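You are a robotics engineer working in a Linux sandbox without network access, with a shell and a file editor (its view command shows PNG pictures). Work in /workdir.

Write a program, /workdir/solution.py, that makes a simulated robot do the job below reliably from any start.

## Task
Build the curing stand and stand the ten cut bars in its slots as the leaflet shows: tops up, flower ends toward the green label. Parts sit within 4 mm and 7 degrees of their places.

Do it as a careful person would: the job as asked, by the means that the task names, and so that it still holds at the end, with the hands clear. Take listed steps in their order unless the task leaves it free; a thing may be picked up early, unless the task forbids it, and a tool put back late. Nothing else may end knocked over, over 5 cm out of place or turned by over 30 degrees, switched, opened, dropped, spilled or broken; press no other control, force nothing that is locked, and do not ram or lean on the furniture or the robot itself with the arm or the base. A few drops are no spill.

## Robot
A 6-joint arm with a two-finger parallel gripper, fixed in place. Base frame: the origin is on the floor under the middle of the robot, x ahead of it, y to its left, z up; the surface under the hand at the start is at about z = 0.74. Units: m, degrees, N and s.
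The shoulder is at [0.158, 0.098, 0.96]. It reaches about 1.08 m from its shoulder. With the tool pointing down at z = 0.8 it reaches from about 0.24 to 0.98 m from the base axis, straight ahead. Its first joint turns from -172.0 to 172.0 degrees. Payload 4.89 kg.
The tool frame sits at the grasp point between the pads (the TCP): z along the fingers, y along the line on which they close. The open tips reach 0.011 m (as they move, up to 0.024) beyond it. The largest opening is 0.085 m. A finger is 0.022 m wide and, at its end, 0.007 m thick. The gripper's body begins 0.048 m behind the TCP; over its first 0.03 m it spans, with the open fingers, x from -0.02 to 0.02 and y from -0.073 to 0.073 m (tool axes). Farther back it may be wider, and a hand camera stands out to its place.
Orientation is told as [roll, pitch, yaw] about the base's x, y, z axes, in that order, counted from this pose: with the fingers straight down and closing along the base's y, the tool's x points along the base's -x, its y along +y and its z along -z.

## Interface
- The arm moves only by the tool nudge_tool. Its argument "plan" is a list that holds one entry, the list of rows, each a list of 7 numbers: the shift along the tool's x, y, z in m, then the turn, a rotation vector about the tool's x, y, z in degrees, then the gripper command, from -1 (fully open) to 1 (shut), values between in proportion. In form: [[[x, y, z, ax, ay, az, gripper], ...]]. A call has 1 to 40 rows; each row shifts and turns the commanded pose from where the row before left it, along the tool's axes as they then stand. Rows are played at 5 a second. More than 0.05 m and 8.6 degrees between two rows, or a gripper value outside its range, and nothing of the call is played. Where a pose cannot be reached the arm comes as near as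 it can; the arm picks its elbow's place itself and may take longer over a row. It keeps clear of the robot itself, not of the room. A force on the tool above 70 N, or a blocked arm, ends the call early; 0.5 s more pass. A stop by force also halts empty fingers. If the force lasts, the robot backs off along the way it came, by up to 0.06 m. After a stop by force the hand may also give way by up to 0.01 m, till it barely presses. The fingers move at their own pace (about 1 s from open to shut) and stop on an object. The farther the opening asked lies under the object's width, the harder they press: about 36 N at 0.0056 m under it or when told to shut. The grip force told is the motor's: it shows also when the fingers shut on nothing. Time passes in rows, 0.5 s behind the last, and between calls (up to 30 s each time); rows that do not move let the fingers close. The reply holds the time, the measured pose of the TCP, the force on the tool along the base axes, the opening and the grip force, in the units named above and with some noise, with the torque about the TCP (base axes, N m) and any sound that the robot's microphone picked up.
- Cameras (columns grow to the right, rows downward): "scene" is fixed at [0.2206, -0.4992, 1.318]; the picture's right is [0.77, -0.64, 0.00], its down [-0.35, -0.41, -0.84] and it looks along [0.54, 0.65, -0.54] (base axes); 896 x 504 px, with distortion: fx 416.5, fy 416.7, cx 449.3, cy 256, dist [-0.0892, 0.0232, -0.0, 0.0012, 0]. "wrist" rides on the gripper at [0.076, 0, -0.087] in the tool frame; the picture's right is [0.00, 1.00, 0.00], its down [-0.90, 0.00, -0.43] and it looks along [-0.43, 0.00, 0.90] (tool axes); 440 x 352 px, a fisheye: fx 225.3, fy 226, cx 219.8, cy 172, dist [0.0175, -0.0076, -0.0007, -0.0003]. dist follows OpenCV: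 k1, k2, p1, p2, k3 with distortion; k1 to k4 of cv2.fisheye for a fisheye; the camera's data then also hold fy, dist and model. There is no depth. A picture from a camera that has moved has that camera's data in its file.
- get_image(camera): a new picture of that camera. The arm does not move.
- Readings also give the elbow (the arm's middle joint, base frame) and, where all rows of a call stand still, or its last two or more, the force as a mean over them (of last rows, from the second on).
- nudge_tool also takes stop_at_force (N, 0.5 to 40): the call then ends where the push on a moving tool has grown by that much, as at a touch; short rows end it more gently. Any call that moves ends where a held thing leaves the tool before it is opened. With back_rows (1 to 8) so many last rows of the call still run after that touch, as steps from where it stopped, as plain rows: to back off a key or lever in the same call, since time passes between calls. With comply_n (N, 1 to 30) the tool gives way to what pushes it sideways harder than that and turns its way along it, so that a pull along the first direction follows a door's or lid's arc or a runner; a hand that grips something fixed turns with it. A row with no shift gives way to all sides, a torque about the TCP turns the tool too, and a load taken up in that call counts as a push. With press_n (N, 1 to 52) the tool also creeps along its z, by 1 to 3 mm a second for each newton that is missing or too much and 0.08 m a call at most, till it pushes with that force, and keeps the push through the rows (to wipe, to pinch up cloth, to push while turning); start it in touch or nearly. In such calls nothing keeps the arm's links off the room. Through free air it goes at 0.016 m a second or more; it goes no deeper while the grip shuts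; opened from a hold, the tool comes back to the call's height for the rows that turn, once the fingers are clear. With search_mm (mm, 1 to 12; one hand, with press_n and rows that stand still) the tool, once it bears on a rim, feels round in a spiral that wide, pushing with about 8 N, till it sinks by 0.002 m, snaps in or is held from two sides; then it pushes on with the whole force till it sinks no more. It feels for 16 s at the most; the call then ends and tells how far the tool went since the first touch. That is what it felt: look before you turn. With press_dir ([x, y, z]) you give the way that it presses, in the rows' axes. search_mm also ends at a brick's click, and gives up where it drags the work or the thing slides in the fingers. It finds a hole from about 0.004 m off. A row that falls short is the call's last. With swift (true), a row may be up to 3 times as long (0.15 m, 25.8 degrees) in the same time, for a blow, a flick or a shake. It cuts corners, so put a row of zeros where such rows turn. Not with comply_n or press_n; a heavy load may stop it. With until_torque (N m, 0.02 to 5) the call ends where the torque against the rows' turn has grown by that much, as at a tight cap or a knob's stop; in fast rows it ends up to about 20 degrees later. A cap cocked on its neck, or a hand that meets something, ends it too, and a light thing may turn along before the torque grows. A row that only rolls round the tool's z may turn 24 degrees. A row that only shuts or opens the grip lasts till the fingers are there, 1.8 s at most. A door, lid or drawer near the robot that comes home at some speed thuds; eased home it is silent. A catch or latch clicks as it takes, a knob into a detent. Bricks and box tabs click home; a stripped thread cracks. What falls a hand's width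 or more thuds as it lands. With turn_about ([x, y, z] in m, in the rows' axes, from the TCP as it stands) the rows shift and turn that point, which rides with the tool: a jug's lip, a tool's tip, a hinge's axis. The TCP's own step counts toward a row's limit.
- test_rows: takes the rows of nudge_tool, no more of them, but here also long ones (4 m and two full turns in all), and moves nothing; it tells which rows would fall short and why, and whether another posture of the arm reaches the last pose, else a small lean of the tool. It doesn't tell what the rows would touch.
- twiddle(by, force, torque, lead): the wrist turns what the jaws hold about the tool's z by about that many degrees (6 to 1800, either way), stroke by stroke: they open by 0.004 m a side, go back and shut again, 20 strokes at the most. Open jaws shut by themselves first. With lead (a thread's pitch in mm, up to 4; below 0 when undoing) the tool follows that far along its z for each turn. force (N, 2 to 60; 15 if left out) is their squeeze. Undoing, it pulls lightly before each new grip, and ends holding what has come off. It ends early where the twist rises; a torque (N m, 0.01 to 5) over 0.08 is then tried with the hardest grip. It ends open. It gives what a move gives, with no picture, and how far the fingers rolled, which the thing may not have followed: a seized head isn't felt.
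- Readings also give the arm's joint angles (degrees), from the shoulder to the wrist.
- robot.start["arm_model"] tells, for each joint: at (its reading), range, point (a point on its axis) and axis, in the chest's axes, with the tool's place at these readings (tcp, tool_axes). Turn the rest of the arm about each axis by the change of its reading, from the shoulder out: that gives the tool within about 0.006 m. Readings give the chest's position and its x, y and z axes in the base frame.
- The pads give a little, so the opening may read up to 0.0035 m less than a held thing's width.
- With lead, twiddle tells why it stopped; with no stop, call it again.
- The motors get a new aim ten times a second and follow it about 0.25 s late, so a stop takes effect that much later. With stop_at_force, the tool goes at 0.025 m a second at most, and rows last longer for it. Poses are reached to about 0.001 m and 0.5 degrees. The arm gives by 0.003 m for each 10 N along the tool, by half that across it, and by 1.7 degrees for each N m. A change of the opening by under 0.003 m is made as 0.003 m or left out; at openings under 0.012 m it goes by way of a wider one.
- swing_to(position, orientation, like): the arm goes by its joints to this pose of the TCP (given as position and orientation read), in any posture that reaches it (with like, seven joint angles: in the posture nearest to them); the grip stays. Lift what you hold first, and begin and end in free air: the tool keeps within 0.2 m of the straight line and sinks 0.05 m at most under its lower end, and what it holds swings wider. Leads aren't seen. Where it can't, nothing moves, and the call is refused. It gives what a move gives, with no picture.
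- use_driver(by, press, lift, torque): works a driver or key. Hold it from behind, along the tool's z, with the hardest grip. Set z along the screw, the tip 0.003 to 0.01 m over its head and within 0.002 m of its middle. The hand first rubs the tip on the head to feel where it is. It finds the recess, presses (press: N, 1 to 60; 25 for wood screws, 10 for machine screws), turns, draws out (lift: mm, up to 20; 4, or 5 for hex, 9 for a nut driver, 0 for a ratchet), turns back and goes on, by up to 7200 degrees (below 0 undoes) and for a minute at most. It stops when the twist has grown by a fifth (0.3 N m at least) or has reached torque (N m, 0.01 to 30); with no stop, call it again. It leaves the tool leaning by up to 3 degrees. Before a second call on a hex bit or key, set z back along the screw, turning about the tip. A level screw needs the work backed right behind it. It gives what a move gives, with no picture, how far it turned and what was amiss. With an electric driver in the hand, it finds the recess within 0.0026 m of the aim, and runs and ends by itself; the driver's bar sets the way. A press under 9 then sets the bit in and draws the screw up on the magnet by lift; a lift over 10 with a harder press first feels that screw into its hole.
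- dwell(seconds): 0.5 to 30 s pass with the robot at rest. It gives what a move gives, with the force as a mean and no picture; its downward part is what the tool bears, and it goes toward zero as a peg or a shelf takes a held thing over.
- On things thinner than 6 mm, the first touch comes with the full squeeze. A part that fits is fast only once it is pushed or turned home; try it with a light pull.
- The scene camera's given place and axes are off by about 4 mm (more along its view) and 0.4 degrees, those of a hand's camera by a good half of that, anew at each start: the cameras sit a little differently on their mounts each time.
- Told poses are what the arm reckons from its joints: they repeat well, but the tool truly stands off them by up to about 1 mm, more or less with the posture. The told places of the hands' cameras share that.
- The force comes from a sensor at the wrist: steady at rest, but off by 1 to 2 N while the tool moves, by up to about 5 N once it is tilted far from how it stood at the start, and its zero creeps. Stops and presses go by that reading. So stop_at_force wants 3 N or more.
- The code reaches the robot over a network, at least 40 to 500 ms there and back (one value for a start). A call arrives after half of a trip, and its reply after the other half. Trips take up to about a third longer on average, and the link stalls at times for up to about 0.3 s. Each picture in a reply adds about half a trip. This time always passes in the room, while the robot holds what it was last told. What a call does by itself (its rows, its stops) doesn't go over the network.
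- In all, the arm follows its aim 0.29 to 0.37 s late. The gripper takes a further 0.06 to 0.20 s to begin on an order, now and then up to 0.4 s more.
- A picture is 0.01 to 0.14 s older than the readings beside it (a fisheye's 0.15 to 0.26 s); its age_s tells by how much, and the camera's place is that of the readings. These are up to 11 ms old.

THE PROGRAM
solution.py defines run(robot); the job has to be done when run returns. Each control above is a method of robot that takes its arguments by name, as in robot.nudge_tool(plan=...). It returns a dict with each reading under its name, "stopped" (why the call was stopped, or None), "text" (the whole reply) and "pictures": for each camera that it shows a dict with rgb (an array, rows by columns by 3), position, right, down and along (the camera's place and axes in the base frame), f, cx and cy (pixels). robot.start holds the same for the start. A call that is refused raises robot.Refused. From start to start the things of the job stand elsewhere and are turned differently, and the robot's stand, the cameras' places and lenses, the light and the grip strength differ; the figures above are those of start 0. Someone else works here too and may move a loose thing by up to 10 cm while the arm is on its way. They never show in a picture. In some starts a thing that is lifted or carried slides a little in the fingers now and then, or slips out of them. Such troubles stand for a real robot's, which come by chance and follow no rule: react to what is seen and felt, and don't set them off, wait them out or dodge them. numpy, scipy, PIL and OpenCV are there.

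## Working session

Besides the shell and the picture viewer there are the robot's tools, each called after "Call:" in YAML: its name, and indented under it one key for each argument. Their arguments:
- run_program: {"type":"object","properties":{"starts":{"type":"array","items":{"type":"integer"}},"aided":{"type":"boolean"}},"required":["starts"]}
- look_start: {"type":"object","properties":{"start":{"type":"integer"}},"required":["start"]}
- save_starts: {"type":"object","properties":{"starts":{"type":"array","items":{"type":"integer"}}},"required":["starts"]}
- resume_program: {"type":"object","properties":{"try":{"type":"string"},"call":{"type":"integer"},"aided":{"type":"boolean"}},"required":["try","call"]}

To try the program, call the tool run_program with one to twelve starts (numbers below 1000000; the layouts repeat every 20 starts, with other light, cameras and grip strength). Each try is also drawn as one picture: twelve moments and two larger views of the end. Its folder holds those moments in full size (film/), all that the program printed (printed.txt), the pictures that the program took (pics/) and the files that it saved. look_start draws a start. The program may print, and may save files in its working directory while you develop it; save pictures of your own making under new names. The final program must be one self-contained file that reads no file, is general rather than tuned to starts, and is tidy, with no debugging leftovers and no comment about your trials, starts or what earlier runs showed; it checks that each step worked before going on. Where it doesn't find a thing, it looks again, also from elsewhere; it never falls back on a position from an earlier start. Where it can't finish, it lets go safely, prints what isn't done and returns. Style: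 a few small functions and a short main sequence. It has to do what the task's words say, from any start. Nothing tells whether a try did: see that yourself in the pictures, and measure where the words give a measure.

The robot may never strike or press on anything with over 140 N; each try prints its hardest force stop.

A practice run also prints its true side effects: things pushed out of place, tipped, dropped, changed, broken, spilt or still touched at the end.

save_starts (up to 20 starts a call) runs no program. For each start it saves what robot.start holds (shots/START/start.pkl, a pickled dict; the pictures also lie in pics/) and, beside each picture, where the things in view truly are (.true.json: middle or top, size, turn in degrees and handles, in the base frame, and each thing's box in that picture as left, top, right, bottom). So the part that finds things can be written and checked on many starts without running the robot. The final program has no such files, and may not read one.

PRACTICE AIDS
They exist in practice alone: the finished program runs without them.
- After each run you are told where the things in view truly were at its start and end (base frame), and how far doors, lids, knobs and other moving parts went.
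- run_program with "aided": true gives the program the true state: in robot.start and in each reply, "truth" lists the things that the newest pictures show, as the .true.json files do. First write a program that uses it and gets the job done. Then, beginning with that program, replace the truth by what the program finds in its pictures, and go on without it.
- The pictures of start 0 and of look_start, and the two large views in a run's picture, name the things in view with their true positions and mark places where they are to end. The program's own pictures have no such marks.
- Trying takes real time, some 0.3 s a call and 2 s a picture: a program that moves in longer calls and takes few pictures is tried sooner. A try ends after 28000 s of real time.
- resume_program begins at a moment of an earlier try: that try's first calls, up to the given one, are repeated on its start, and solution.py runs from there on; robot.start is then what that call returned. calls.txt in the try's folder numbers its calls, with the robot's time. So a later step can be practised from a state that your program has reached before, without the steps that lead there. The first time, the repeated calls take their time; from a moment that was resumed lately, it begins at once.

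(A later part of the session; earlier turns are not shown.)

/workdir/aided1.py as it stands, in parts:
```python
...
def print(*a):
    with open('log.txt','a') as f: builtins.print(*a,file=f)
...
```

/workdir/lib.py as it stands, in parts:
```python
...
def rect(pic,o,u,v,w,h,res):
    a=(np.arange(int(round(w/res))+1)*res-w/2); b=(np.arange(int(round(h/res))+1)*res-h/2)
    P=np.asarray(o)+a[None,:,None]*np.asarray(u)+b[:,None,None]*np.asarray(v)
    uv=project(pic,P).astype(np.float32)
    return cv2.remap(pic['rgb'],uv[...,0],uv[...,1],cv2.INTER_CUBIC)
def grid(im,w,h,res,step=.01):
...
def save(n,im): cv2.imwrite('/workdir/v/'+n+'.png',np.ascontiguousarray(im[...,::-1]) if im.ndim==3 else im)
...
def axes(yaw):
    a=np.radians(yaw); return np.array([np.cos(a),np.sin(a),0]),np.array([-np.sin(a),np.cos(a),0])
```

View /workdir/v/a.png

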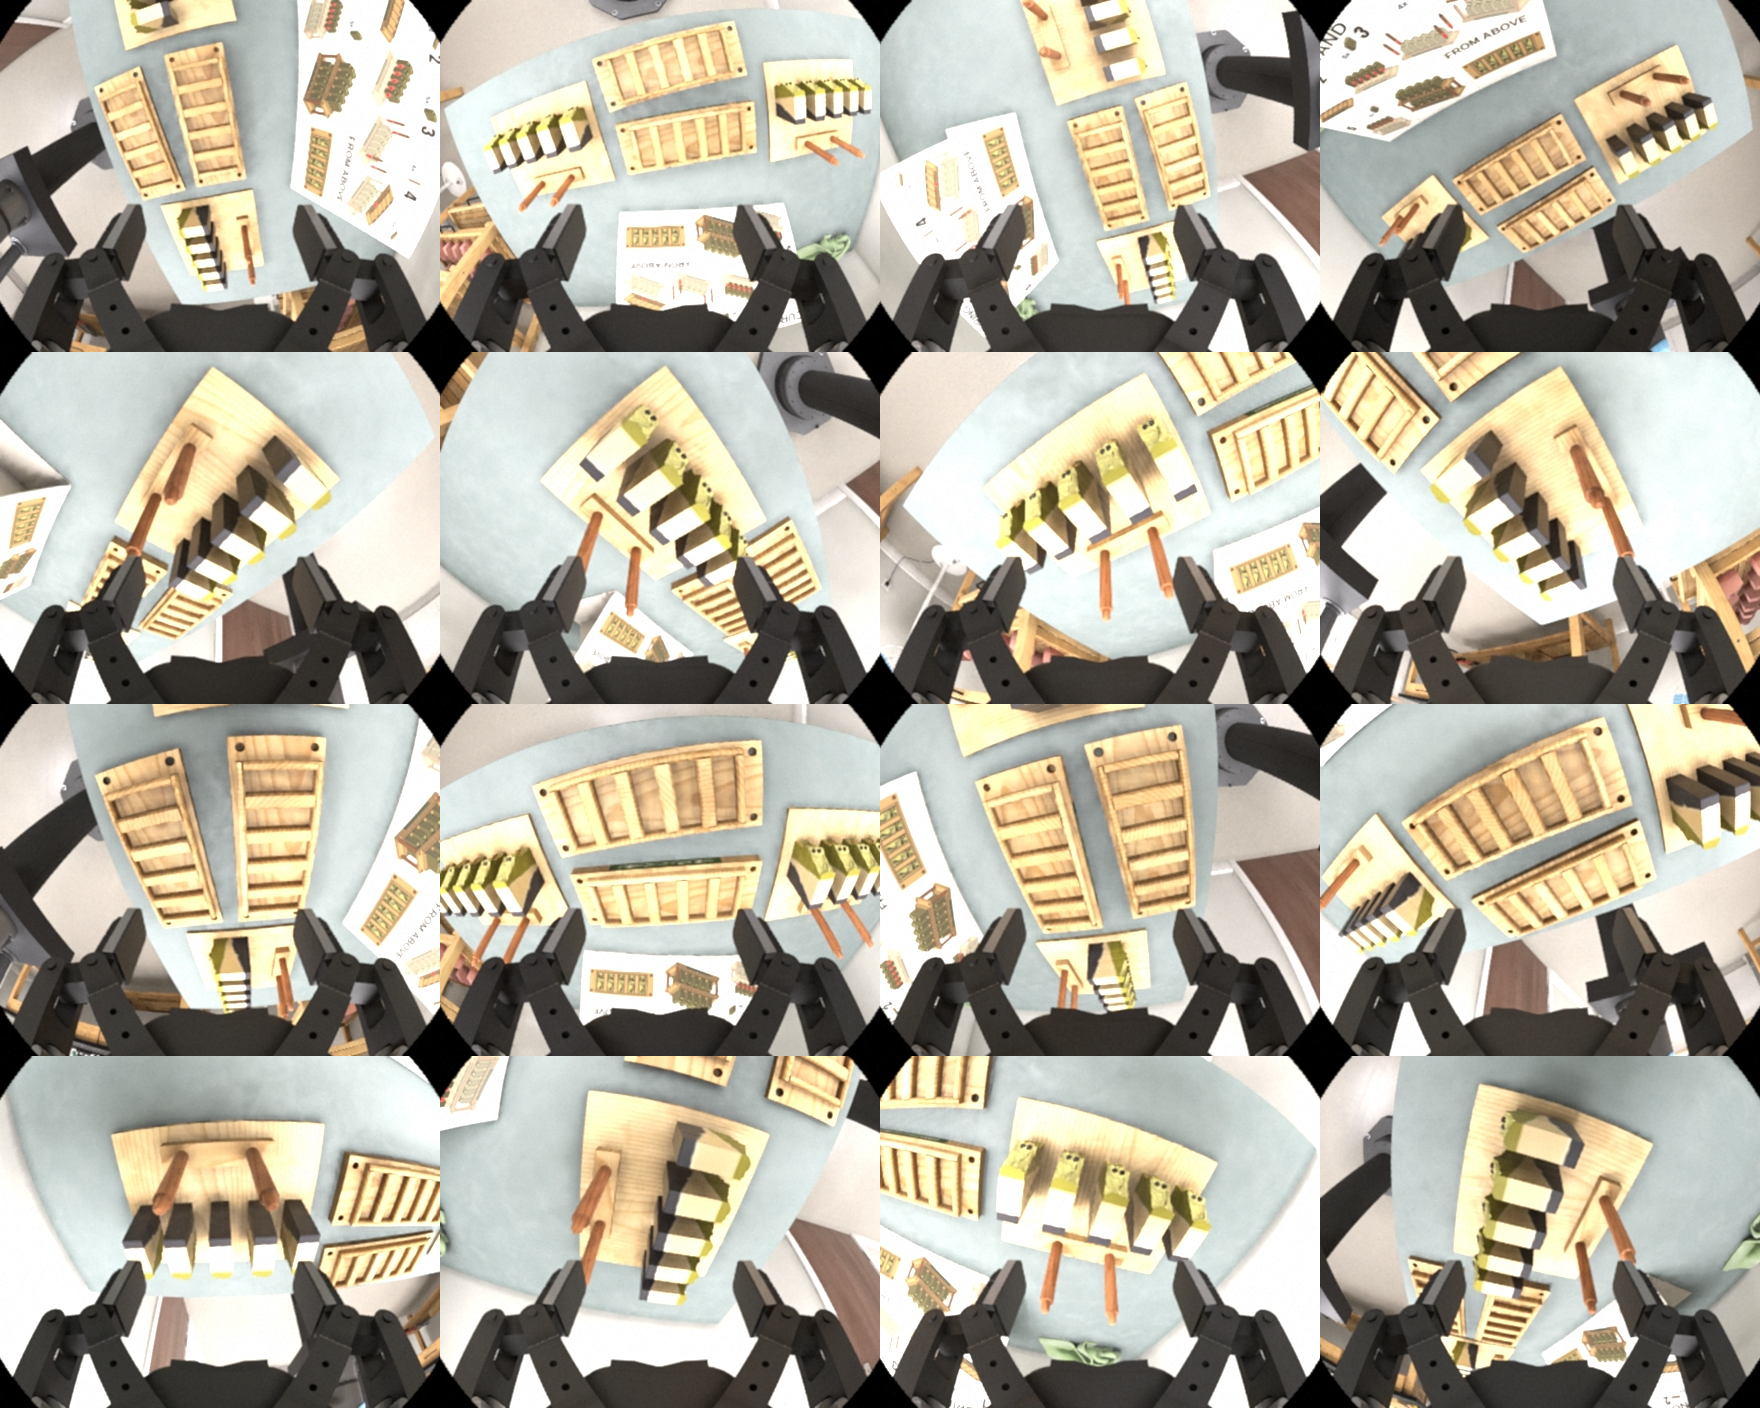

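Call:
save_starts:
  starts: [20,21,22,23,24,25,26,27,28,29,30,31,32,33,34,35,36,37,38,39]

```text
shots/20: start.pkl, pics/000_scene.true.json, pics/000_wrist.true.json
shots/21: start.pkl, pics/000_scene.true.json, pics/000_wrist.true.json
shots/22: start.pkl, pics/000_scene.true.json, pics/000_wrist.true.json
shots/23: start.pkl, pics/000_scene.true.json, pics/000_wrist.true.json
shots/24: start.pkl, pics/000_scene.true.json, pics/000_wrist.true.json
shots/25: start.pkl, pics/000_scene.true.json, pics/000_wrist.true.json
shots/26: start.pkl, pics/000_scene.true.json, pics/000_wrist.true.json
shots/27: start.pkl, pics/000_scene.true.json, pics/000_wrist.true.json
shots/28: start.pkl, pics/000_scene.true.json, pics/000_wrist.true.json
shots/29: start.pkl, pics/000_scene.true.json, pics/000_wrist.true.json
shots/30: start.pkl, pics/000_scene.true.json, pics/000_wrist.true.json
shots/31: start.pkl, pics/000_scene.true.json, pics/000_wrist.true.json
shots/32: start.pkl, pics/000_scene.true.json, pics/000_wrist.true.json
shots/33: start.pkl, pics/000_scene.true.json, pics/000_wrist.true.json
shots/34: start.pkl, pics/000_scene.true.json, pics/000_wrist.true.json
shots/35: start.pkl, pics/000_scene.true.json, pics/000_wrist.true.json
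shots/36: start.pkl, pics/000_scene.true.json, pics/000_wrist.true.json
shots/37: start.pkl, pics/000_scene.true.json, pics/000_wrist.true.json
shots/38: start.pkl, pics/000_scene.true.json, pics/000_wrist.true.json
shots/39: start.pkl, pics/000_scene.true.json, pics/000_wrist.true.json
```

Call:
save_starts:
  starts: [40,41,42,43,44,45,46,47,48,49,50,51,52,53,54,55,56,57,58,59]

```text
shots/40: start.pkl, pics/000_scene.true.json, pics/000_wrist.true.json
shots/41: start.pkl, pics/000_scene.true.json, pics/000_wrist.true.json
shots/42: start.pkl, pics/000_scene.true.json, pics/000_wrist.true.json
shots/43: start.pkl, pics/000_scene.true.json, pics/000_wrist.true.json
shots/44: start.pkl, pics/000_scene.true.json, pics/000_wrist.true.json
shots/45: start.pkl, pics/000_scene.true.json, pics/000_wrist.true.json
shots/46: start.pkl, pics/000_scene.true.json, pics/000_wrist.true.json
shots/47: start.pkl, pics/000_scene.true.json, pics/000_wrist.true.json
shots/48: start.pkl, pics/000_scene.true.json, pics/000_wrist.true.json
shots/49: start.pkl, pics/000_scene.true.json, pics/000_wrist.true.json
shots/50: start.pkl, pics/000_scene.true.json, pics/000_wrist.true.json
shots/51: start.pkl, pics/000_scene.true.json, pics/000_wrist.true.json
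shots/52: start.pkl, pics/000_scene.true.json, pics/000_wrist.true.json
shots/53: start.pkl, pics/000_scene.true.json, pics/000_wrist.true.json
shots/54: start.pkl, pics/000_scene.true.json, pics/000_wrist.true.json
shots/55: start.pkl, pics/000_scene.true.json, pics/000_wrist.true.json
shots/56: start.pkl, pics/000_scene.true.json, pics/000_wrist.true.json
shots/57: start.pkl, pics/000_scene.true.json, pics/000_wrist.true.json
shots/58: start.pkl, pics/000_scene.true.json, pics/000_wrist.true.json
shots/59: start.pkl, pics/000_scene.true.json, pics/000_wrist.true.json
```

Call:
save_starts:
  starts: [60,61,62,63,64,65,66,67,68,69,70,71,72,73,74,75,76,77,78,79]

```text
shots/60: start.pkl, pics/000_scene.true.json, pics/000_wrist.true.json
shots/61: start.pkl, pics/000_scene.true.json, pics/000_wrist.true.json
shots/62: start.pkl, pics/000_scene.true.json, pics/000_wrist.true.json
shots/63: start.pkl, pics/000_scene.true.json, pics/000_wrist.true.json
shots/64: start.pkl, pics/000_scene.true.json, pics/000_wrist.true.json
shots/65: start.pkl, pics/000_scene.true.json, pics/000_wrist.true.json
shots/66: start.pkl, pics/000_scene.true.json, pics/000_wrist.true.json
shots/67: start.pkl, pics/000_scene.true.json, pics/000_wrist.true.json
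shots/68: start.pkl, pics/000_scene.true.json, pics/000_wrist.true.json
shots/69: start.pkl, pics/000_scene.true.json, pics/000_wrist.true.json
shots/70: start.pkl, pics/000_scene.true.json, pics/000_wrist.true.json
shots/71: start.pkl, pics/000_scene.true.json, pics/000_wrist.true.json
shots/72: start.pkl, pics/000_scene.true.json, pics/000_wrist.true.json
shots/73: start.pkl, pics/000_scene.true.json, pics/000_wrist.true.json
shots/74: start.pkl, pics/000_scene.true.json, pics/000_wrist.true.json
shots/75: start.pkl, pics/000_scene.true.json, pics/000_wrist.true.json
shots/76: start.pkl, pics/000_scene.true.json, pics/000_wrist.true.json
shots/77: start.pkl, pics/000_scene.true.json, pics/000_wrist.true.json
shots/78: start.pkl, pics/000_scene.true.json, pics/000_wrist.true.json
shots/79: start.pkl, pics/000_scene.true.json, pics/000_wrist.true.json
```

```bash
cd /workdir && cat > /tmp/m.py <<'E'
import sys; sys.path.insert(0,'/workdir')
from lib import *
ims=[]
for i in range(80):
    im=cv2.resize(pickle.load(open(f'shots/{i}/start.pkl','rb'))['pictures']['wrist']['rgb'],None,fx=.4,fy=.4,interpolation=cv2.INTER_AREA)
    cv2.putText(im,str(i),(75,136),0,.5,(255,255,0),1); ims.append(im)
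save('a',np.vstack([np.hstack(ims[i:i+10]) for i in range(0,len(ims),10)]))
E
python3 /tmp/m.py
```

```text
(no output)
```

View /workdir/v/a.png

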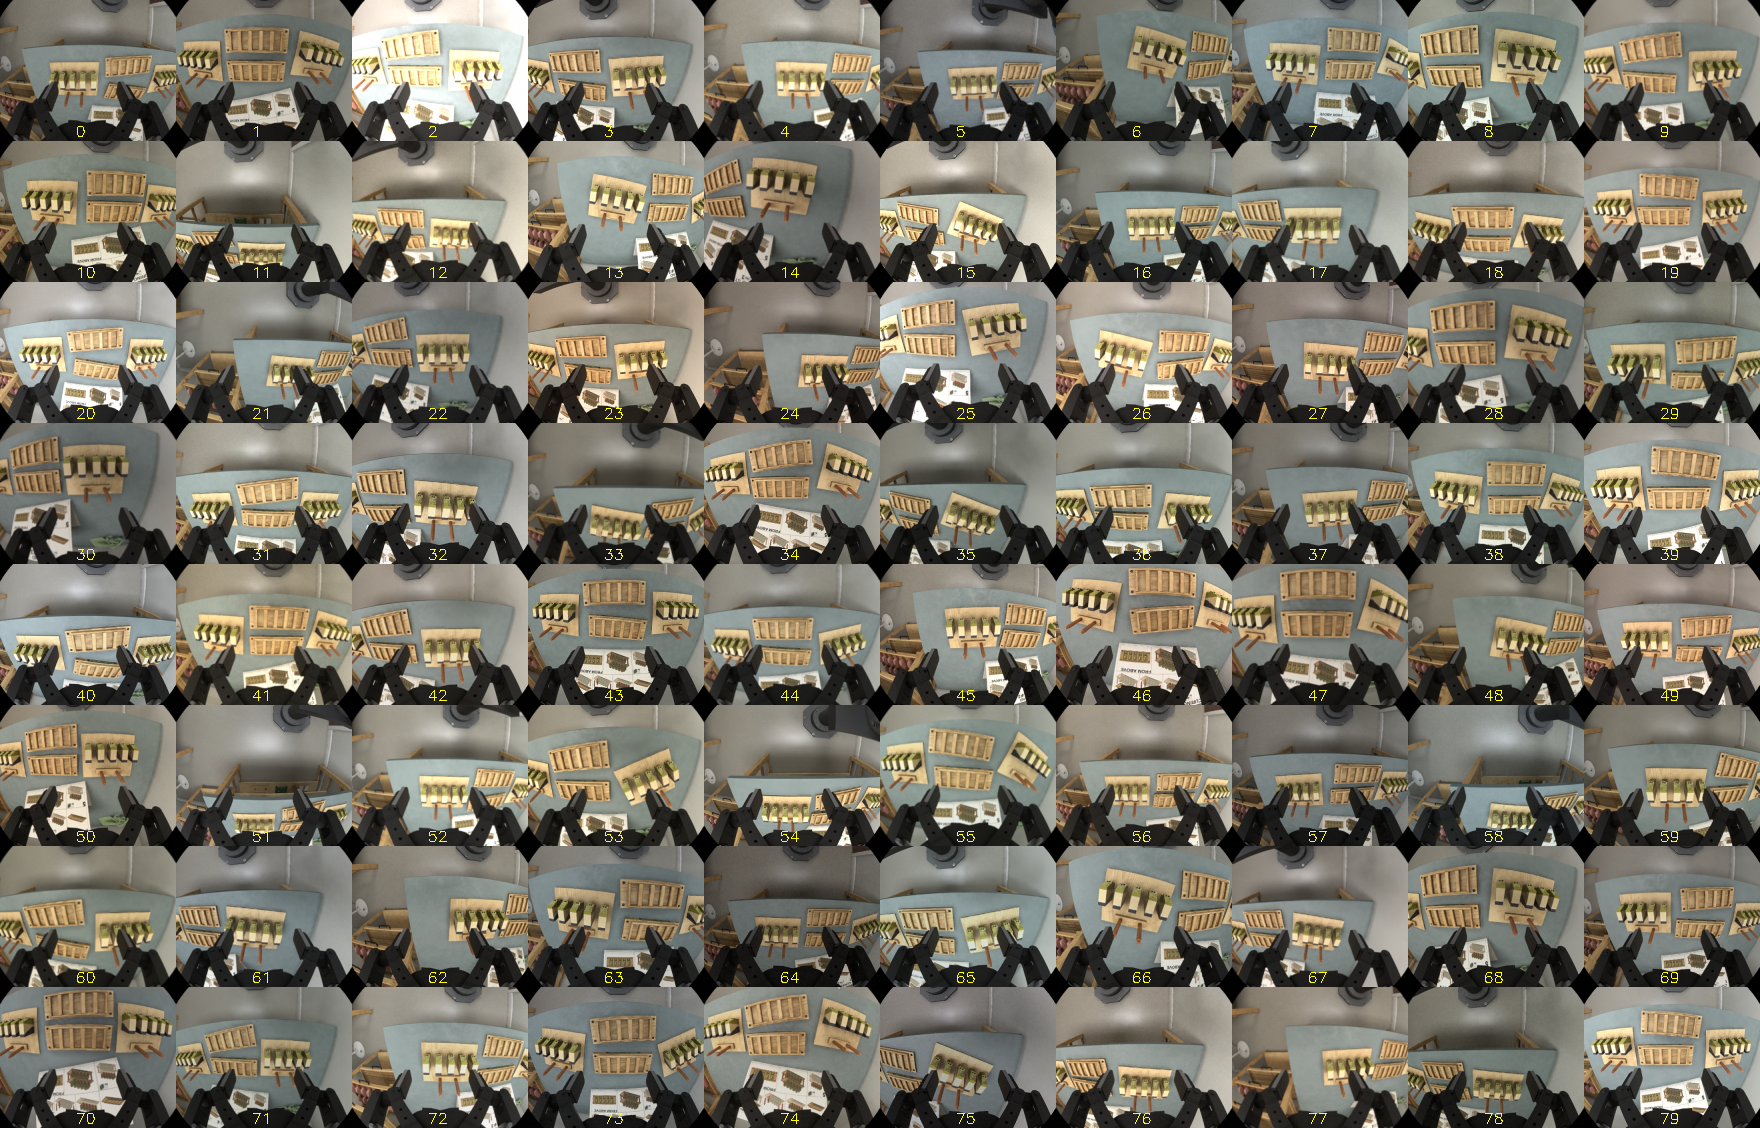

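```bash
cd /workdir && cat > /tmp/m.py <<'E'
import sys; sys.path.insert(0,'/workdir')
from lib import *
rows=[]
for i in range(80):
    T={}
    for c in ('scene','wrist'):
        for t in json.load(open(f'shots/{i}/pics/000_{c}.true.json'))['things']: T[(t['name'],tuple(t['centre']))]=t
    g=lambda n:[t for t in T.values() if n in t['name']]
    b=g('base')[0];d=g('deck')[0]; P=np.array([t['centre'] for t in g('post')]); B=np.array([t['centre'] for t in g('soap')])
    s=pickle.load(open(f'shots/{i}/start.pkl','rb'))
    rows.append([i,*b['centre'],b['yaw'],*d['centre'][:2],d['yaw'],np.hypot(P[:,0]-.06,P[:,1]).max(),B[:,0].min(),B[:,1].min(),B[:,1].max(),len(B),min(t['yaw'] for t in g('soap')),max(t['yaw'] for t in g('soap')),min(t['tilt'] for t in g('soap')),s['chest position'][2],s['pictures']['wrist']['f']])
R=np.array(rows); np.set_printoptions(suppress=True,linewidth=200,precision=3)
print(R[[0,20,40,60,11,31,51,71]]); print(R.min(0)); print(R.max(0)); print(R[np.argsort(R[:,1])][[0,1,2,-5,-4,-3,-2,-1]]); print(R[np.argsort(R[:,8])][-4:])
E
python3 /tmp/m.py
```

```text
[[   0.       0.815   -0.024    0.756 -101.       0.628   -0.041  -85.       0.83     0.687   -0.445    0.379   10.     -90.     -88.      90.       0.96   225.3  ]
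 [  20.       0.815   -0.024    0.756 -101.       0.628   -0.041  -85.       0.83     0.687   -0.445    0.379   10.     -90.     -88.      90.       0.96   225.3  ]
 [  40.       0.815   -0.024    0.756 -101.       0.628   -0.041  -85.       0.83     0.687   -0.445    0.379   10.     -90.     -88.      90.       0.96   225.3  ]
 [  60.       0.815   -0.024    0.756 -101.       0.628   -0.041  -85.       0.83     0.687   -0.445    0.379   10.     -90.     -88.      90.       0.96   225.3  ]
 [  11.       0.83    -0.077    0.756  -93.       0.671   -0.08   -82.       0.913    0.75    -0.489    0.316   10.     -92.     -87.      90.       0.96   225.3  ]
 [  31.       0.83    -0.077    0.756  -93.       0.671   -0.08   -82.       0.913    0.75    -0.489    0.316   10.     -92.     -87.      90.       0.96   225.3  ]
 [  51.       0.83    -0.077    0.756  -93.       0.671   -0.08   -82.       0.913    0.75    -0.489    0.316   10.     -92.     -87.      90.       0.96   225.3  ]
 [  71.       0.83    -0.077    0.756  -93.       0.671   -0.08   -82.       0.913    0.75    -0.49     0.316   10.     -92.     -87.      90.       0.96   225.3  ]]
[   0.       0.632   -0.104    0.756 -101.       0.478   -0.096  -99.       0.69     0.509   -0.492    0.316   10.    -114.     -98.      90.       0.96   225.3  ]
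[ 79.      0.83    0.123   0.756 -84.      0.671   0.119 -82.      0.913   0.75   -0.291   0.528  10.    -87.    -65.     90.      0.96  225.3  ]
[[   8.       0.632    0.026    0.756  -90.       0.478    0.025  -90.       0.695    0.517   -0.388    0.449   10.    -100.     -96.      90.       0.96   225.3  ]
 [  28.       0.632    0.026    0.756  -90.       0.478    0.025  -90.       0.695    0.517   -0.388    0.448   10.    -100.     -96.      90.       0.96   225.3  ]
 [  48.       0.632    0.026    0.756  -90.       0.478    0.025  -90.       0.695    0.517   -0.388    0.449   10.    -100.     -96.      90.       0.96   225.3  ]
 [  60.       0.815   -0.024    0.756 -101.       0.628   -0.041  -85.       0.83     0.687   -0.445    0.379   10.     -90.     -88.      90.       0.96   225.3  ]
 [  51.       0.83    -0.077    0.756  -93.       0.671   -0.08   -82.       0.913    0.75    -0.489    0.316   10.     -92.     -87.      90.       0.96   225.3  ]
 [  31.       0.83    -0.077    0.756  -93.       0.671   -0.08   -82.       0.913    0.75    -0.489    0.316   10.     -92.     -87.      90.       0.96   225.3  ]
 [  11.       0.83    -0.077    0.756  -93.       0.671   -0.08   -82.       0.913    0.75    -0.489    0.316   10.     -92.     -87.      90.       0.96   225.3  ]
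 [  71.       0.83    -0.077    0.756  -93.       0.671   -0.08   -82.       0.913    0.75    -0.49     0.316   10.     -92.     -87.      90.       0.96   225.3  ]]
[[ 71.      0.83   -0.077   0.756 -93.      0.671  -0.08  -82.      0.913   0.75   -0.49    0.316  10.    -92.    -87.     90.      0.96  225.3  ]
 [ 51.      0.83   -0.077   0.756 -93.      0.671  -0.08  -82.      0.913   0.75   -0.489   0.316  10.    -92.    -87.     90.      0.96  225.3  ]
 [ 11.      0.83   -0.077   0.756 -93.      0.671  -0.08  -82.      0.913   0.75   -0.489   0.316  10.    -92.    -87.     90.      0.96  225.3  ]
 [ 31.      0.83   -0.077   0.756 -93.      0.671  -0.08  -82.      0.913   0.75   -0.489   0.316  10.    -92.    -87.     90.      0.96  225.3  ]]
```

Call:
run_program:
  starts: [4,5,7,14,15,30,41,49,58,64]
  aided: true

```text
start 4: the program ran to its end; ended at 62 s after 32 calls; force stops 0; side effects: none; picture: runs/011_start4/film.png
truly, at the start (base frame, m): curing stand base middle [0.79, 0.112, 0.756], turned -94.0 degrees; upper deck middle [0.628, 0.109, 0.753], turned -90.0 degrees; cut soap bar middle [0.674, 0.524, 0.788], turned -77.0 degrees; cut soap bar middle [0.685, 0.475, 0.788], turned -77.0 degrees; cut soap bar middle [0.696, 0.426, 0.788], turned -77.0 degrees; cut soap bar middle [0.708, 0.378, 0.788], turned -77.0 degrees; cut soap bar middle [0.719, 0.329, 0.788], turned -77.0 degrees; stand post middle [0.793, 0.489, 0.815], turned -77.0 degrees; stand post middle [0.811, 0.411, 0.815], turned -77.0 degrees; cut soap bar middle [0.709, -0.097, 0.788], turned -92.0 degrees; cut soap bar middle [0.707, -0.147, 0.788], turned -92.0 degrees; cut soap bar middle [0.705, -0.197, 0.788], turned -92.0 degrees; cut soap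 bar middle [0.703, -0.246, 0.788], turned -92.0 degrees; cut soap bar middle [0.701, -0.296, 0.788], turned -92.0 degrees; stand post middle [0.814, -0.161, 0.815], turned -92.0 degrees; stand post middle [0.811, -0.241, 0.815], turned -92.0 degrees
truly, at the end (base frame, m): curing stand base middle [0.79, 0.112, 0.756], turned -94.0 degrees; upper deck middle [0.628, 0.109, 0.753], turned -90.0 degrees; cut soap bar middle [0.674, 0.524, 0.788], turned -77.0 degrees; cut soap bar middle [0.685, 0.475, 0.788], turned -77.0 degrees; cut soap bar middle [0.696, 0.426, 0.788], turned -77.0 degrees; cut soap bar middle [0.708, 0.378, 0.788], turned -77.0 degrees; cut soap bar middle [0.719, 0.329, 0.788], turned -77.0 degrees; stand post middle [0.793, 0.489, 0.815], turned -77.0 degrees; stand post middle [0.811, 0.411, 0.815], turned -77.0 degrees; cut soap bar middle [0.709, -0.097, 0.788], turned -92.0 degrees; cut soap bar middle [0.707, -0.147, 0.788], turned -92.0 degrees; cut soap bar middle [0.705, -0.197, 0.788], turned -92.0 degrees; cut soap bar middle [0.703, -0.246, 0.788], turned -92.0 degrees; cut soap bar middle [0.701, -0.296, 0.788], turned -92.0 degrees; stand post middle [0.814, -0.161, 0.815], turned -92.0 degrees; stand post middle [0.811, -0.241, 0.815], turned -92.0 degrees

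start 5: the program ran to its end; ended at 61 s after 32 calls; force stops 0; side effects: none; picture: runs/011_start5/film.png
truly, at the start (base frame, m): curing stand base middle [0.633, 0.048, 0.756], turned -94.0 degrees; upper deck middle [0.489, 0.054, 0.753], turned -90.0 degrees; cut soap bar middle [0.509, 0.464, 0.788], turned -78.0 degrees; cut soap bar middle [0.52, 0.415, 0.788], turned -78.0 degrees; cut soap bar middle [0.53, 0.366, 0.788], turned -78.0 degrees; cut soap bar middle [0.54, 0.317, 0.788], turned -78.0 degrees; cut soap bar middle [0.55, 0.268, 0.788], turned -78.0 degrees; stand post middle [0.627, 0.427, 0.815], turned -78.0 degrees; stand post middle [0.644, 0.349, 0.815], turned -78.0 degrees; cut soap bar middle [0.536, -0.15, 0.788], turned -87.0 degrees; cut soap bar middle [0.538, -0.2, 0.788], turned -87.0 degrees; cut soap bar middle [0.541, -0.25, 0.788], turned -87.0 degrees; cut soap bar middle [0.543, -0.3, 0.788], turned -87.0 degrees; cut soap bar middle [0.545, -0.35, 0.788], turned -87.0 degrees; stand post middle [0.647, -0.205, 0.815], turned -87.0 degrees; stand post middle [0.651, -0.285, 0.815], turned -87.0 degrees
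truly, at the end (base frame, m): curing stand base middle [0.633, 0.048, 0.756], turned -94.0 degrees; upper deck middle [0.489, 0.054, 0.753], turned -90.0 degrees; cut soap bar middle [0.509, 0.464, 0.788], turned -78.0 degrees; cut soap bar middle [0.52, 0.415, 0.788], turned -78.0 degrees; cut soap bar middle [0.53, 0.366, 0.788], turned -78.0 degrees; cut soap bar middle [0.54, 0.317, 0.788], turned -78.0 degrees; cut soap bar middle [0.55, 0.268, 0.788], turned -78.0 degrees; stand post middle [0.627, 0.427, 0.815], turned -78.0 degrees; stand post middle [0.644, 0.349, 0.815], turned -78.0 degrees; cut soap bar middle [0.536, -0.15, 0.788], turned -87.0 degrees; cut soap bar middle [0.538, -0.2, 0.788], turned -87.0 degrees; cut soap bar middle [0.541, -0.25, 0.788], turned -87.0 degrees; cut soap bar middle [0.543, -0.3, 0.788], turned -87.0 degrees; cut soap bar middle [0.545, -0.35, 0.788], turned -87.0 degrees; stand post middle [0.647, -0.205, 0.815], turned -87.0 degrees; stand post middle [0.651, -0.285, 0.815], turned -87.0 degrees

start 7: the program ran to its end; ended at 70 s after 32 calls; force stops 0; side effects: none; picture: runs/011_start7/film.png
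truly, at the start (base frame, m): curing stand base middle [0.678, -0.045, 0.756], turned -91.0 degrees; upper deck middle [0.524, -0.039, 0.753], turned -90.0 degrees; cut soap bar middle [0.601, 0.378, 0.788], turned -101.0 degrees; cut soap bar middle [0.591, 0.329, 0.788], turned -101.0 degrees; cut soap bar middle [0.582, 0.28, 0.788], turned -101.0 degrees; cut soap bar middle [0.572, 0.231, 0.788], turned -101.0 degrees; cut soap bar middle [0.563, 0.182, 0.788], turned -101.0 degrees; stand post middle [0.696, 0.299, 0.815], turned -101.0 degrees; stand post middle [0.68, 0.22, 0.815], turned -101.0 degrees; cut soap bar middle [0.627, -0.246, 0.788], turned -96.0 degrees; cut soap bar middle [0.623, -0.296, 0.788], turned -96.0 degrees; cut soap bar middle [0.618, -0.346, 0.788], turned -96.0 degrees; cut soap bar middle [0.613, -0.396, 0.788], turned -96.0 degrees; cut soap bar middle [0.608, -0.445, 0.788], turned -96.0 degrees; stand post middle [0.729, -0.316, 0.815], turned -96.0 degrees; stand post middle [0.722, -0.396, 0.815], turned -96.0 degrees
truly, at the end (base frame, m): curing stand base middle [0.678, -0.045, 0.756], turned -91.0 degrees; upper deck middle [0.524, -0.039, 0.753], turned -90.0 degrees; cut soap bar middle [0.601, 0.378, 0.788], turned -101.0 degrees; cut soap bar middle [0.591, 0.329, 0.788], turned -101.0 degrees; cut soap bar middle [0.582, 0.28, 0.788], turned -101.0 degrees; cut soap bar middle [0.572, 0.231, 0.788], turned -101.0 degrees; cut soap bar middle [0.563, 0.182, 0.788], turned -101.0 degrees; stand post middle [0.696, 0.299, 0.815], turned -101.0 degrees; stand post middle [0.68, 0.22, 0.815], turned -101.0 degrees; cut soap bar middle [0.627, -0.246, 0.788], turned -96.0 degrees; cut soap bar middle [0.623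, -0.296, 0.788], turned -96.0 degrees; cut soap bar middle [0.618, -0.346, 0.788], turned -96.0 degrees; cut soap bar middle [0.613, -0.396, 0.788], turned -96.0 degrees; cut soap bar middle [0.608, -0.445, 0.788], turned -96.0 degrees; stand post middle [0.729, -0.316, 0.815], turned -96.0 degrees; stand post middle [0.722, -0.396, 0.815], turned -96.0 degrees

start 14: the program ran to its end; ended at 61 s after 32 calls; force stops 0; side effects: none; picture: runs/011_start14/film.png
truly, at the start (base frame, m): curing stand base middle [0.652, -0.104, 0.756], turned -90.0 degrees; upper deck middle [0.501, -0.096, 0.753], turned -83.0 degrees; cut soap bar middle [0.55, 0.328, 0.788], turned -99.0 degrees; cut soap bar middle [0.542, 0.278, 0.788], turned -99.0 degrees; cut soap bar middle [0.534, 0.229, 0.788], turned -99.0 degrees; cut soap bar middle [0.526, 0.179, 0.788], turned -99.0 degrees; cut soap bar middle [0.518, 0.13, 0.788], turned -99.0 degrees; stand post middle [0.647, 0.251, 0.815], turned -99.0 degrees; stand post middle [0.634, 0.172, 0.815], turned -99.0 degrees; cut soap bar middle [0.547, -0.292, 0.788], turned -91.0 degrees; cut soap bar middle [0.546, -0.342, 0.788], turned -91.0 degrees; cut soap bar middle [0.546, -0.392, 0.788], turned -91.0 degrees; cut soap bar middle [0.545, -0.442, 0.788], turned -91.0 degrees; cut soap bar middle [0.544, -0.492, 0.788], turned -91.0 degrees; stand post middle [0.654, -0.354, 0.815], turned -91.0 degrees; stand post middle [0.653, -0.434, 0.815], turned -91.0 degrees
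truly, at the end (base frame, m): curing stand base middle [0.652, -0.104, 0.756], turned -90.0 degrees; upper deck middle [0.501, -0.096, 0.753], turned -83.0 degrees; cut soap bar middle [0.55, 0.328, 0.788], turned -99.0 degrees; cut soap bar middle [0.542, 0.278, 0.788], turned -99.0 degrees; cut soap bar middle [0.534, 0.229, 0.788], turned -99.0 degrees; cut soap bar middle [0.526, 0.179, 0.788], turned -99.0 degrees; cut soap bar middle [0.518, 0.13, 0.788], turned -99.0 degrees; stand post middle [0.647, 0.251, 0.815], turned -99.0 degrees; stand post middle [0.634, 0.172, 0.815], turned -99.0 degrees; cut soap bar middle [0.547, -0.292, 0.788], turned -91.0 degrees; cut soap bar middle [0.546, -0.342, 0.788], turned -91.0 degrees; cut soap bar middle [0.546, -0.392, 0.788], turned -91.0 degrees; cut soap bar middle [0.545, -0.442, 0.788], turned -91.0 degrees; cut soap bar middle [0.544, -0.492, 0.788], turned -91.0 degrees; stand post middle [0.654, -0.354, 0.815], turned -91.0 degrees; stand post middle [0.653, -0.434, 0.815], turned -91.0 degrees

start 15: the program ran to its end; ended at 57 s after 32 calls; force stops 0; side effects: none; picture: runs/011_start15/film.png
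truly, at the start (base frame, m): curing stand base middle [0.746, -0.034, 0.756], turned -95.0 degrees; upper deck middle [0.582, -0.044, 0.753], turned -99.0 degrees; cut soap bar middle [0.673, 0.398, 0.788], turned -114.0 degrees; cut soap bar middle [0.653, 0.353, 0.788], turned -114.0 degrees; cut soap bar middle [0.633, 0.307, 0.788], turned -114.0 degrees; cut soap bar middle [0.612, 0.261, 0.788], turned -114.0 degrees; cut soap bar middle [0.592, 0.216, 0.788], turned -114.0 degrees; stand post middle [0.748, 0.299, 0.815], turned -114.0 degrees; stand post middle [0.715, 0.226, 0.815], turned -114.0 degrees; cut soap bar middle [0.639, -0.248, 0.788], turned -93.0 degrees; cut soap bar middle [0.637, -0.298, 0.788], turned -93.0 degrees; cut soap bar middle [0.635, -0.348, 0.788], turned -93.0 degrees; cut soap bar middle [0.633, -0.398, 0.788], turned -93.0 degrees; cut soap bar middle [0.63, -0.448, 0.788], turned -93.0 degrees; stand post middle [0.745, -0.313, 0.815], turned -93.0 degrees; stand post middle [0.741, -0.393, 0.815], turned -93.0 degrees
truly, at the end (base frame, m): curing stand base middle [0.746, -0.034, 0.756], turned -95.0 degrees; upper deck middle [0.582, -0.044, 0.753], turned -99.0 degrees; cut soap bar middle [0.673, 0.398, 0.788], turned -114.0 degrees; cut soap bar middle [0.653, 0.353, 0.788], turned -114.0 degrees; cut soap bar middle [0.633, 0.307, 0.788], turned -114.0 degrees; cut soap bar middle [0.612, 0.261, 0.788], turned -114.0 degrees; cut soap bar middle [0.592, 0.216, 0.788], turned -114.0 degrees; stand post middle [0.748, 0.299, 0.815], turned -114.0 degrees; stand post middle [0.715, 0.226, 0.815], turned -114.0 degrees; cut soap bar middle [0.639, -0.248, 0.788], turned -93.0 degrees; cut soap bar middle [0.637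, -0.298, 0.788], turned -93.0 degrees; cut soap bar middle [0.635, -0.348, 0.788], turned -93.0 degrees; cut soap bar middle [0.633, -0.398, 0.788], turned -93.0 degrees; cut soap bar middle [0.63, -0.448, 0.788], turned -93.0 degrees; stand post middle [0.745, -0.313, 0.815], turned -93.0 degrees; stand post middle [0.741, -0.393, 0.815], turned -93.0 degrees

start 30: the program ran to its end; ended at 71 s after 32 calls; force stops 0; side effects: none; picture: runs/011_start30/film.png
truly, at the start (base frame, m): curing stand base middle [0.636, -0.027, 0.756], turned -91.0 degrees; upper deck middle [0.499, -0.024, 0.753], turned -89.0 degrees; cut soap bar middle [0.557, 0.368, 0.788], turned -88.0 degrees; cut soap bar middle [0.558, 0.318, 0.788], turned -88.0 degrees; cut soap bar middle [0.56, 0.268, 0.788], turned -88.0 degrees; cut soap bar middle [0.562, 0.218, 0.788], turned -88.0 degrees; cut soap bar middle [0.563, 0.168, 0.788], turned -88.0 degrees; stand post middle [0.667, 0.311, 0.815], turned -88.0 degrees; stand post middle [0.669, 0.231, 0.815], turned -88.0 degrees; cut soap bar middle [0.566, -0.238, 0.788], turned -95.0 degrees; cut soap bar middle [0.561, -0.287, 0.788], turned -95.0 degrees; cut soap bar middle [0.557, -0.337, 0.788], turned -95.0 degrees; cut soap bar middle [0.552, -0.387, 0.788], turned -95.0 degrees; cut soap bar middle [0.548, -0.437, 0.788], turned -95.0 degrees; stand post middle [0.668, -0.307, 0.815], turned -95.0 degrees; stand post middle [0.661, -0.387, 0.815], turned -95.0 degrees
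truly, at the end (base frame, m): curing stand base middle [0.636, -0.027, 0.756], turned -91.0 degrees; upper deck middle [0.499, -0.024, 0.753], turned -89.0 degrees; cut soap bar middle [0.557, 0.368, 0.788], turned -88.0 degrees; cut soap bar middle [0.558, 0.318, 0.788], turned -88.0 degrees; cut soap bar middle [0.56, 0.268, 0.788], turned -88.0 degrees; cut soap bar middle [0.562, 0.218, 0.788], turned -88.0 degrees; cut soap bar middle [0.563, 0.168, 0.788], turned -88.0 degrees; stand post middle [0.667, 0.311, 0.815], turned -88.0 degrees; stand post middle [0.669, 0.231, 0.815], turned -88.0 degrees; cut soap bar middle [0.566, -0.238, 0.788], turned -95.0 degrees; cut soap bar middle [0.561, -0.287, 0.788], turned -95.0 degrees; cut soap bar middle [0.557, -0.337, 0.788], turned -95.0 degrees; cut soap bar middle [0.552, -0.387, 0.788], turned -95.0 degrees; cut soap bar middle [0.548, -0.437, 0.788], turned -95.0 degrees; stand post middle [0.668, -0.307, 0.815], turned -95.0 degrees; stand post middle [0.661, -0.387, 0.815], turned -95.0 degrees

start 41: the program ran to its end; ended at 71 s after 32 calls; force stops 0; side effects: none; picture: runs/011_start41/film.png
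truly, at the start (base frame, m): curing stand base middle [0.684, -0.043, 0.756], turned -91.0 degrees; upper deck middle [0.536, -0.037, 0.753], turned -91.0 degrees; cut soap bar middle [0.591, 0.375, 0.788], turned -97.0 degrees; cut soap bar middle [0.585, 0.326, 0.788], turned -97.0 degrees; cut soap bar middle [0.579, 0.276, 0.788], turned -97.0 degrees; cut soap bar middle [0.573, 0.226, 0.788], turned -97.0 degrees; cut soap bar middle [0.567, 0.177, 0.788], turned -97.0 degrees; stand post middle [0.692, 0.303, 0.815], turned -97.0 degrees; stand post middle [0.682, 0.223, 0.815], turned -97.0 degrees; cut soap bar middle [0.604, -0.242, 0.788], turned -96.0 degrees; cut soap bar middle [0.598, -0.291, 0.788], turned -96.0 degrees; cut soap bar middle [0.593, -0.341, 0.788], turned -96.0 degrees; cut soap bar middle [0.587, -0.391, 0.788], turned -96.0 degrees; cut soap bar middle [0.581, -0.44, 0.788], turned -96.0 degrees; stand post middle [0.705, -0.313, 0.815], turned -96.0 degrees; stand post middle [0.696, -0.393, 0.815], turned -96.0 degrees
truly, at the end (base frame, m): curing stand base middle [0.684, -0.043, 0.756], turned -91.0 degrees; upper deck middle [0.536, -0.037, 0.753], turned -91.0 degrees; cut soap bar middle [0.591, 0.375, 0.788], turned -97.0 degrees; cut soap bar middle [0.585, 0.326, 0.788], turned -97.0 degrees; cut soap bar middle [0.579, 0.276, 0.788], turned -97.0 degrees; cut soap bar middle [0.573, 0.226, 0.788], turned -97.0 degrees; cut soap bar middle [0.567, 0.177, 0.788], turned -97.0 degrees; stand post middle [0.692, 0.303, 0.815], turned -97.0 degrees; stand post middle [0.682, 0.223, 0.815], turned -97.0 degrees; cut soap bar middle [0.604, -0.242, 0.788], turned -96.0 degrees; cut soap bar middle [0.598, -0.291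, 0.788], turned -96.0 degrees; cut soap bar middle [0.593, -0.341, 0.788], turned -96.0 degrees; cut soap bar middle [0.587, -0.391, 0.788], turned -96.0 degrees; cut soap bar middle [0.581, -0.44, 0.788], turned -96.0 degrees; stand post middle [0.705, -0.313, 0.815], turned -96.0 degrees; stand post middle [0.696, -0.393, 0.815], turned -96.0 degrees

start 49: the program ran to its end; ended at 74 s after 32 calls; force stops 0; side effects: none; picture: runs/011_start49/film.png
truly, at the start (base frame, m): curing stand base middle [0.757, -0.001, 0.756], turned -94.0 degrees; upper deck middle [0.583, 0.021, 0.753], turned -84.0 degrees; cut soap bar middle [0.658, 0.429, 0.788], turned -86.0 degrees; cut soap bar middle [0.662, 0.379, 0.788], turned -86.0 degrees; cut soap bar middle [0.666, 0.329, 0.788], turned -86.0 degrees; cut soap bar middle [0.669, 0.279, 0.788], turned -86.0 degrees; cut soap bar middle [0.673, 0.229, 0.788], turned -86.0 degrees; stand post middle [0.77, 0.377, 0.815], turned -86.0 degrees; stand post middle [0.776, 0.297, 0.815], turned -86.0 degrees; cut soap bar middle [0.637, -0.195, 0.788], turned -90.0 degrees; cut soap bar middle [0.637, -0.245, 0.788], turned -90.0 degrees; cut soap bar middle [0.637, -0.295, 0.788], turned -90.0 degrees; cut soap bar middle [0.637, -0.345, 0.788], turned -90.0 degrees; cut soap bar middle [0.637, -0.395, 0.788], turned -90.0 degrees; stand post middle [0.745, -0.255, 0.815], turned -90.0 degrees; stand post middle [0.745, -0.335, 0.815], turned -90.0 degrees
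truly, at the end (base frame, m): curing stand base middle [0.757, -0.001, 0.756], turned -94.0 degrees; upper deck middle [0.583, 0.021, 0.753], turned -84.0 degrees; cut soap bar middle [0.658, 0.429, 0.788], turned -86.0 degrees; cut soap bar middle [0.662, 0.379, 0.788], turned -86.0 degrees; cut soap bar middle [0.666, 0.329, 0.788], turned -86.0 degrees; cut soap bar middle [0.669, 0.279, 0.788], turned -86.0 degrees; cut soap bar middle [0.673, 0.229, 0.788], turned -86.0 degrees; stand post middle [0.77, 0.377, 0.815], turned -86.0 degrees; stand post middle [0.776, 0.297, 0.815], turned -86.0 degrees; cut soap bar middle [0.637, -0.195, 0.788], turned -90.0 degrees; cut soap bar middle [0.637, -0.245, 0.788], turned -90.0 degrees; cut soap bar middle [0.637, -0.295, 0.788], turned -90.0 degrees; cut soap bar middle [0.637, -0.345, 0.788], turned -90.0 degrees; cut soap bar middle [0.637, -0.395, 0.788], turned -90.0 degrees; stand post middle [0.745, -0.255, 0.815], turned -90.0 degrees; stand post middle [0.745, -0.335, 0.815], turned -90.0 degrees

start 58: the program ran to its end; ended at 62 s after 32 calls; force stops 0; side effects: none; picture: runs/011_start58/film.png
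truly, at the start (base frame, m): curing stand base middle [0.755, -0.085, 0.756], turned -90.0 degrees; upper deck middle [0.59, -0.085, 0.753], turned -90.0 degrees; cut soap bar middle [0.678, 0.32, 0.788], turned -98.0 degrees; cut soap bar middle [0.671, 0.27, 0.788], turned -98.0 degrees; cut soap bar middle [0.665, 0.221, 0.788], turned -98.0 degrees; cut soap bar middle [0.658, 0.171, 0.788], turned -98.0 degrees; cut soap bar middle [0.651, 0.122, 0.788], turned -98.0 degrees; stand post middle [0.777, 0.246, 0.815], turned -98.0 degrees; stand post middle [0.766, 0.167, 0.815], turned -98.0 degrees; cut soap bar middle [0.675, -0.287, 0.788], turned -100.0 degrees; cut soap bar middle [0.667, -0.336, 0.788], turned -100.0 degrees; cut soap bar middle [0.658, -0.385, 0.788], turned -100.0 degrees; cut soap bar middle [0.65, -0.435, 0.788], turned -100.0 degrees; cut soap bar middle [0.642, -0.484, 0.788], turned -100.0 degrees; stand post middle [0.772, -0.364, 0.815], turned -100.0 degrees; stand post middle [0.758, -0.443, 0.815], turned -100.0 degrees
truly, at the end (base frame, m): curing stand base middle [0.755, -0.085, 0.756], turned -90.0 degrees; upper deck middle [0.59, -0.085, 0.753], turned -90.0 degrees; cut soap bar middle [0.678, 0.32, 0.788], turned -98.0 degrees; cut soap bar middle [0.671, 0.27, 0.788], turned -98.0 degrees; cut soap bar middle [0.665, 0.221, 0.788], turned -98.0 degrees; cut soap bar middle [0.658, 0.171, 0.788], turned -98.0 degrees; cut soap bar middle [0.651, 0.122, 0.788], turned -98.0 degrees; stand post middle [0.777, 0.246, 0.815], turned -98.0 degrees; stand post middle [0.766, 0.167, 0.815], turned -98.0 degrees; cut soap bar middle [0.675, -0.287, 0.788], turned -100.0 degrees; cut soap bar middle [0.667, -0.336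, 0.788], turned -100.0 degrees; cut soap bar middle [0.658, -0.385, 0.788], turned -100.0 degrees; cut soap bar middle [0.65, -0.435, 0.788], turned -100.0 degrees; cut soap bar middle [0.642, -0.484, 0.788], turned -100.0 degrees; stand post middle [0.772, -0.364, 0.815], turned -100.0 degrees; stand post middle [0.758, -0.443, 0.815], turned -100.0 degrees

start 64: the program ran to its end; ended at 60 s after 32 calls; force stops 0; side effects: none; picture: runs/011_start64/film.png
truly, at the start (base frame, m): curing stand base middle [0.789, 0.113, 0.756], turned -94.0 degrees; upper deck middle [0.628, 0.109, 0.753], turned -90.0 degrees; cut soap bar middle [0.674, 0.524, 0.788], turned -77.0 degrees; cut soap bar middle [0.685, 0.475, 0.788], turned -77.0 degrees; cut soap bar middle [0.696, 0.427, 0.788], turned -77.0 degrees; cut soap bar middle [0.707, 0.378, 0.788], turned -77.0 degrees; cut soap bar middle [0.719, 0.329, 0.788], turned -77.0 degrees; stand post middle [0.793, 0.49, 0.815], turned -77.0 degrees; stand post middle [0.811, 0.412, 0.815], turned -77.0 degrees; cut soap bar middle [0.709, -0.096, 0.788], turned -92.0 degrees; cut soap bar middle [0.707, -0.146, 0.788], turned -92.0 degrees; cut soap bar middle [0.705, -0.196, 0.788], turned -92.0 degrees; cut soap bar middle [0.703, -0.246, 0.788], turned -92.0 degrees; cut soap bar middle [0.701, -0.296, 0.788], turned -92.0 degrees; stand post middle [0.814, -0.161, 0.815], turned -92.0 degrees; stand post middle [0.811, -0.241, 0.815], turned -92.0 degrees
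truly, at the end (base frame, m): curing stand base middle [0.789, 0.113, 0.756], turned -94.0 degrees; upper deck middle [0.628, 0.109, 0.753], turned -90.0 degrees; cut soap bar middle [0.674, 0.524, 0.788], turned -77.0 degrees; cut soap bar middle [0.685, 0.475, 0.788], turned -77.0 degrees; cut soap bar middle [0.696, 0.427, 0.788], turned -77.0 degrees; cut soap bar middle [0.707, 0.378, 0.788], turned -77.0 degrees; cut soap bar middle [0.719, 0.329, 0.788], turned -77.0 degrees; stand post middle [0.793, 0.49, 0.815], turned -77.0 degrees; stand post middle [0.811, 0.412, 0.815], turned -77.0 degrees; cut soap bar middle [0.709, -0.096, 0.788], turned -92.0 degrees; cut soap bar middle [0.707, -0.146, 0.788], turned -92.0 degrees; cut soap bar middle [0.705, -0.196, 0.788], turned -92.0 degrees; cut soap bar middle [0.703, -0.246, 0.788], turned -92.0 degrees; cut soap bar middle [0.701, -0.296, 0.788], turned -92.0 degrees; stand post middle [0.814, -0.161, 0.815], turned -92.0 degrees; stand post middle [0.811, -0.241, 0.815], turned -92.0 degrees
```

```bash
cd /workdir
cat > data.py <<'E'
from lib import *
import glob
SURV=sorted(glob.glob('/workdir/runs/007_start*')+glob.glob('/workdir/runs/011_start*'),key=lambda s:int(s.split('start')[-1]))
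def load(d):
    S=pickle.load(open(d+'/shots.pkl','rb')); T=[]
    for s in S:
        for t in s['truth']:
            if not any(u['name']==t['name'] and np.linalg.norm(np.subtract(u['centre'],t['centre']))<.01 for u in T): T.append(t)
    return S,T
E
cat > /tmp/m.py <<'E'
import sys; sys.path.insert(0,'/workdir')
from data import *
S,T=load('runs/011_start7'); out=[]
for n,i,z in (('base',8,.758),('base',10,.772),('base',9,.772),('deck',8,.752),('deck',9,.766)):
    t=[t for t in T if n in t['name']][0]; u,v=axes(t['yaw']+90)
    out.append(grid(rect(S[i]['pic'],[*t['centre'][:2],z],u,v,.13,.3,.00035),.13,.3,.00035))
save('a',np.hstack(out))
E
python3 /tmp/m.py
```

```text
(no output)
```

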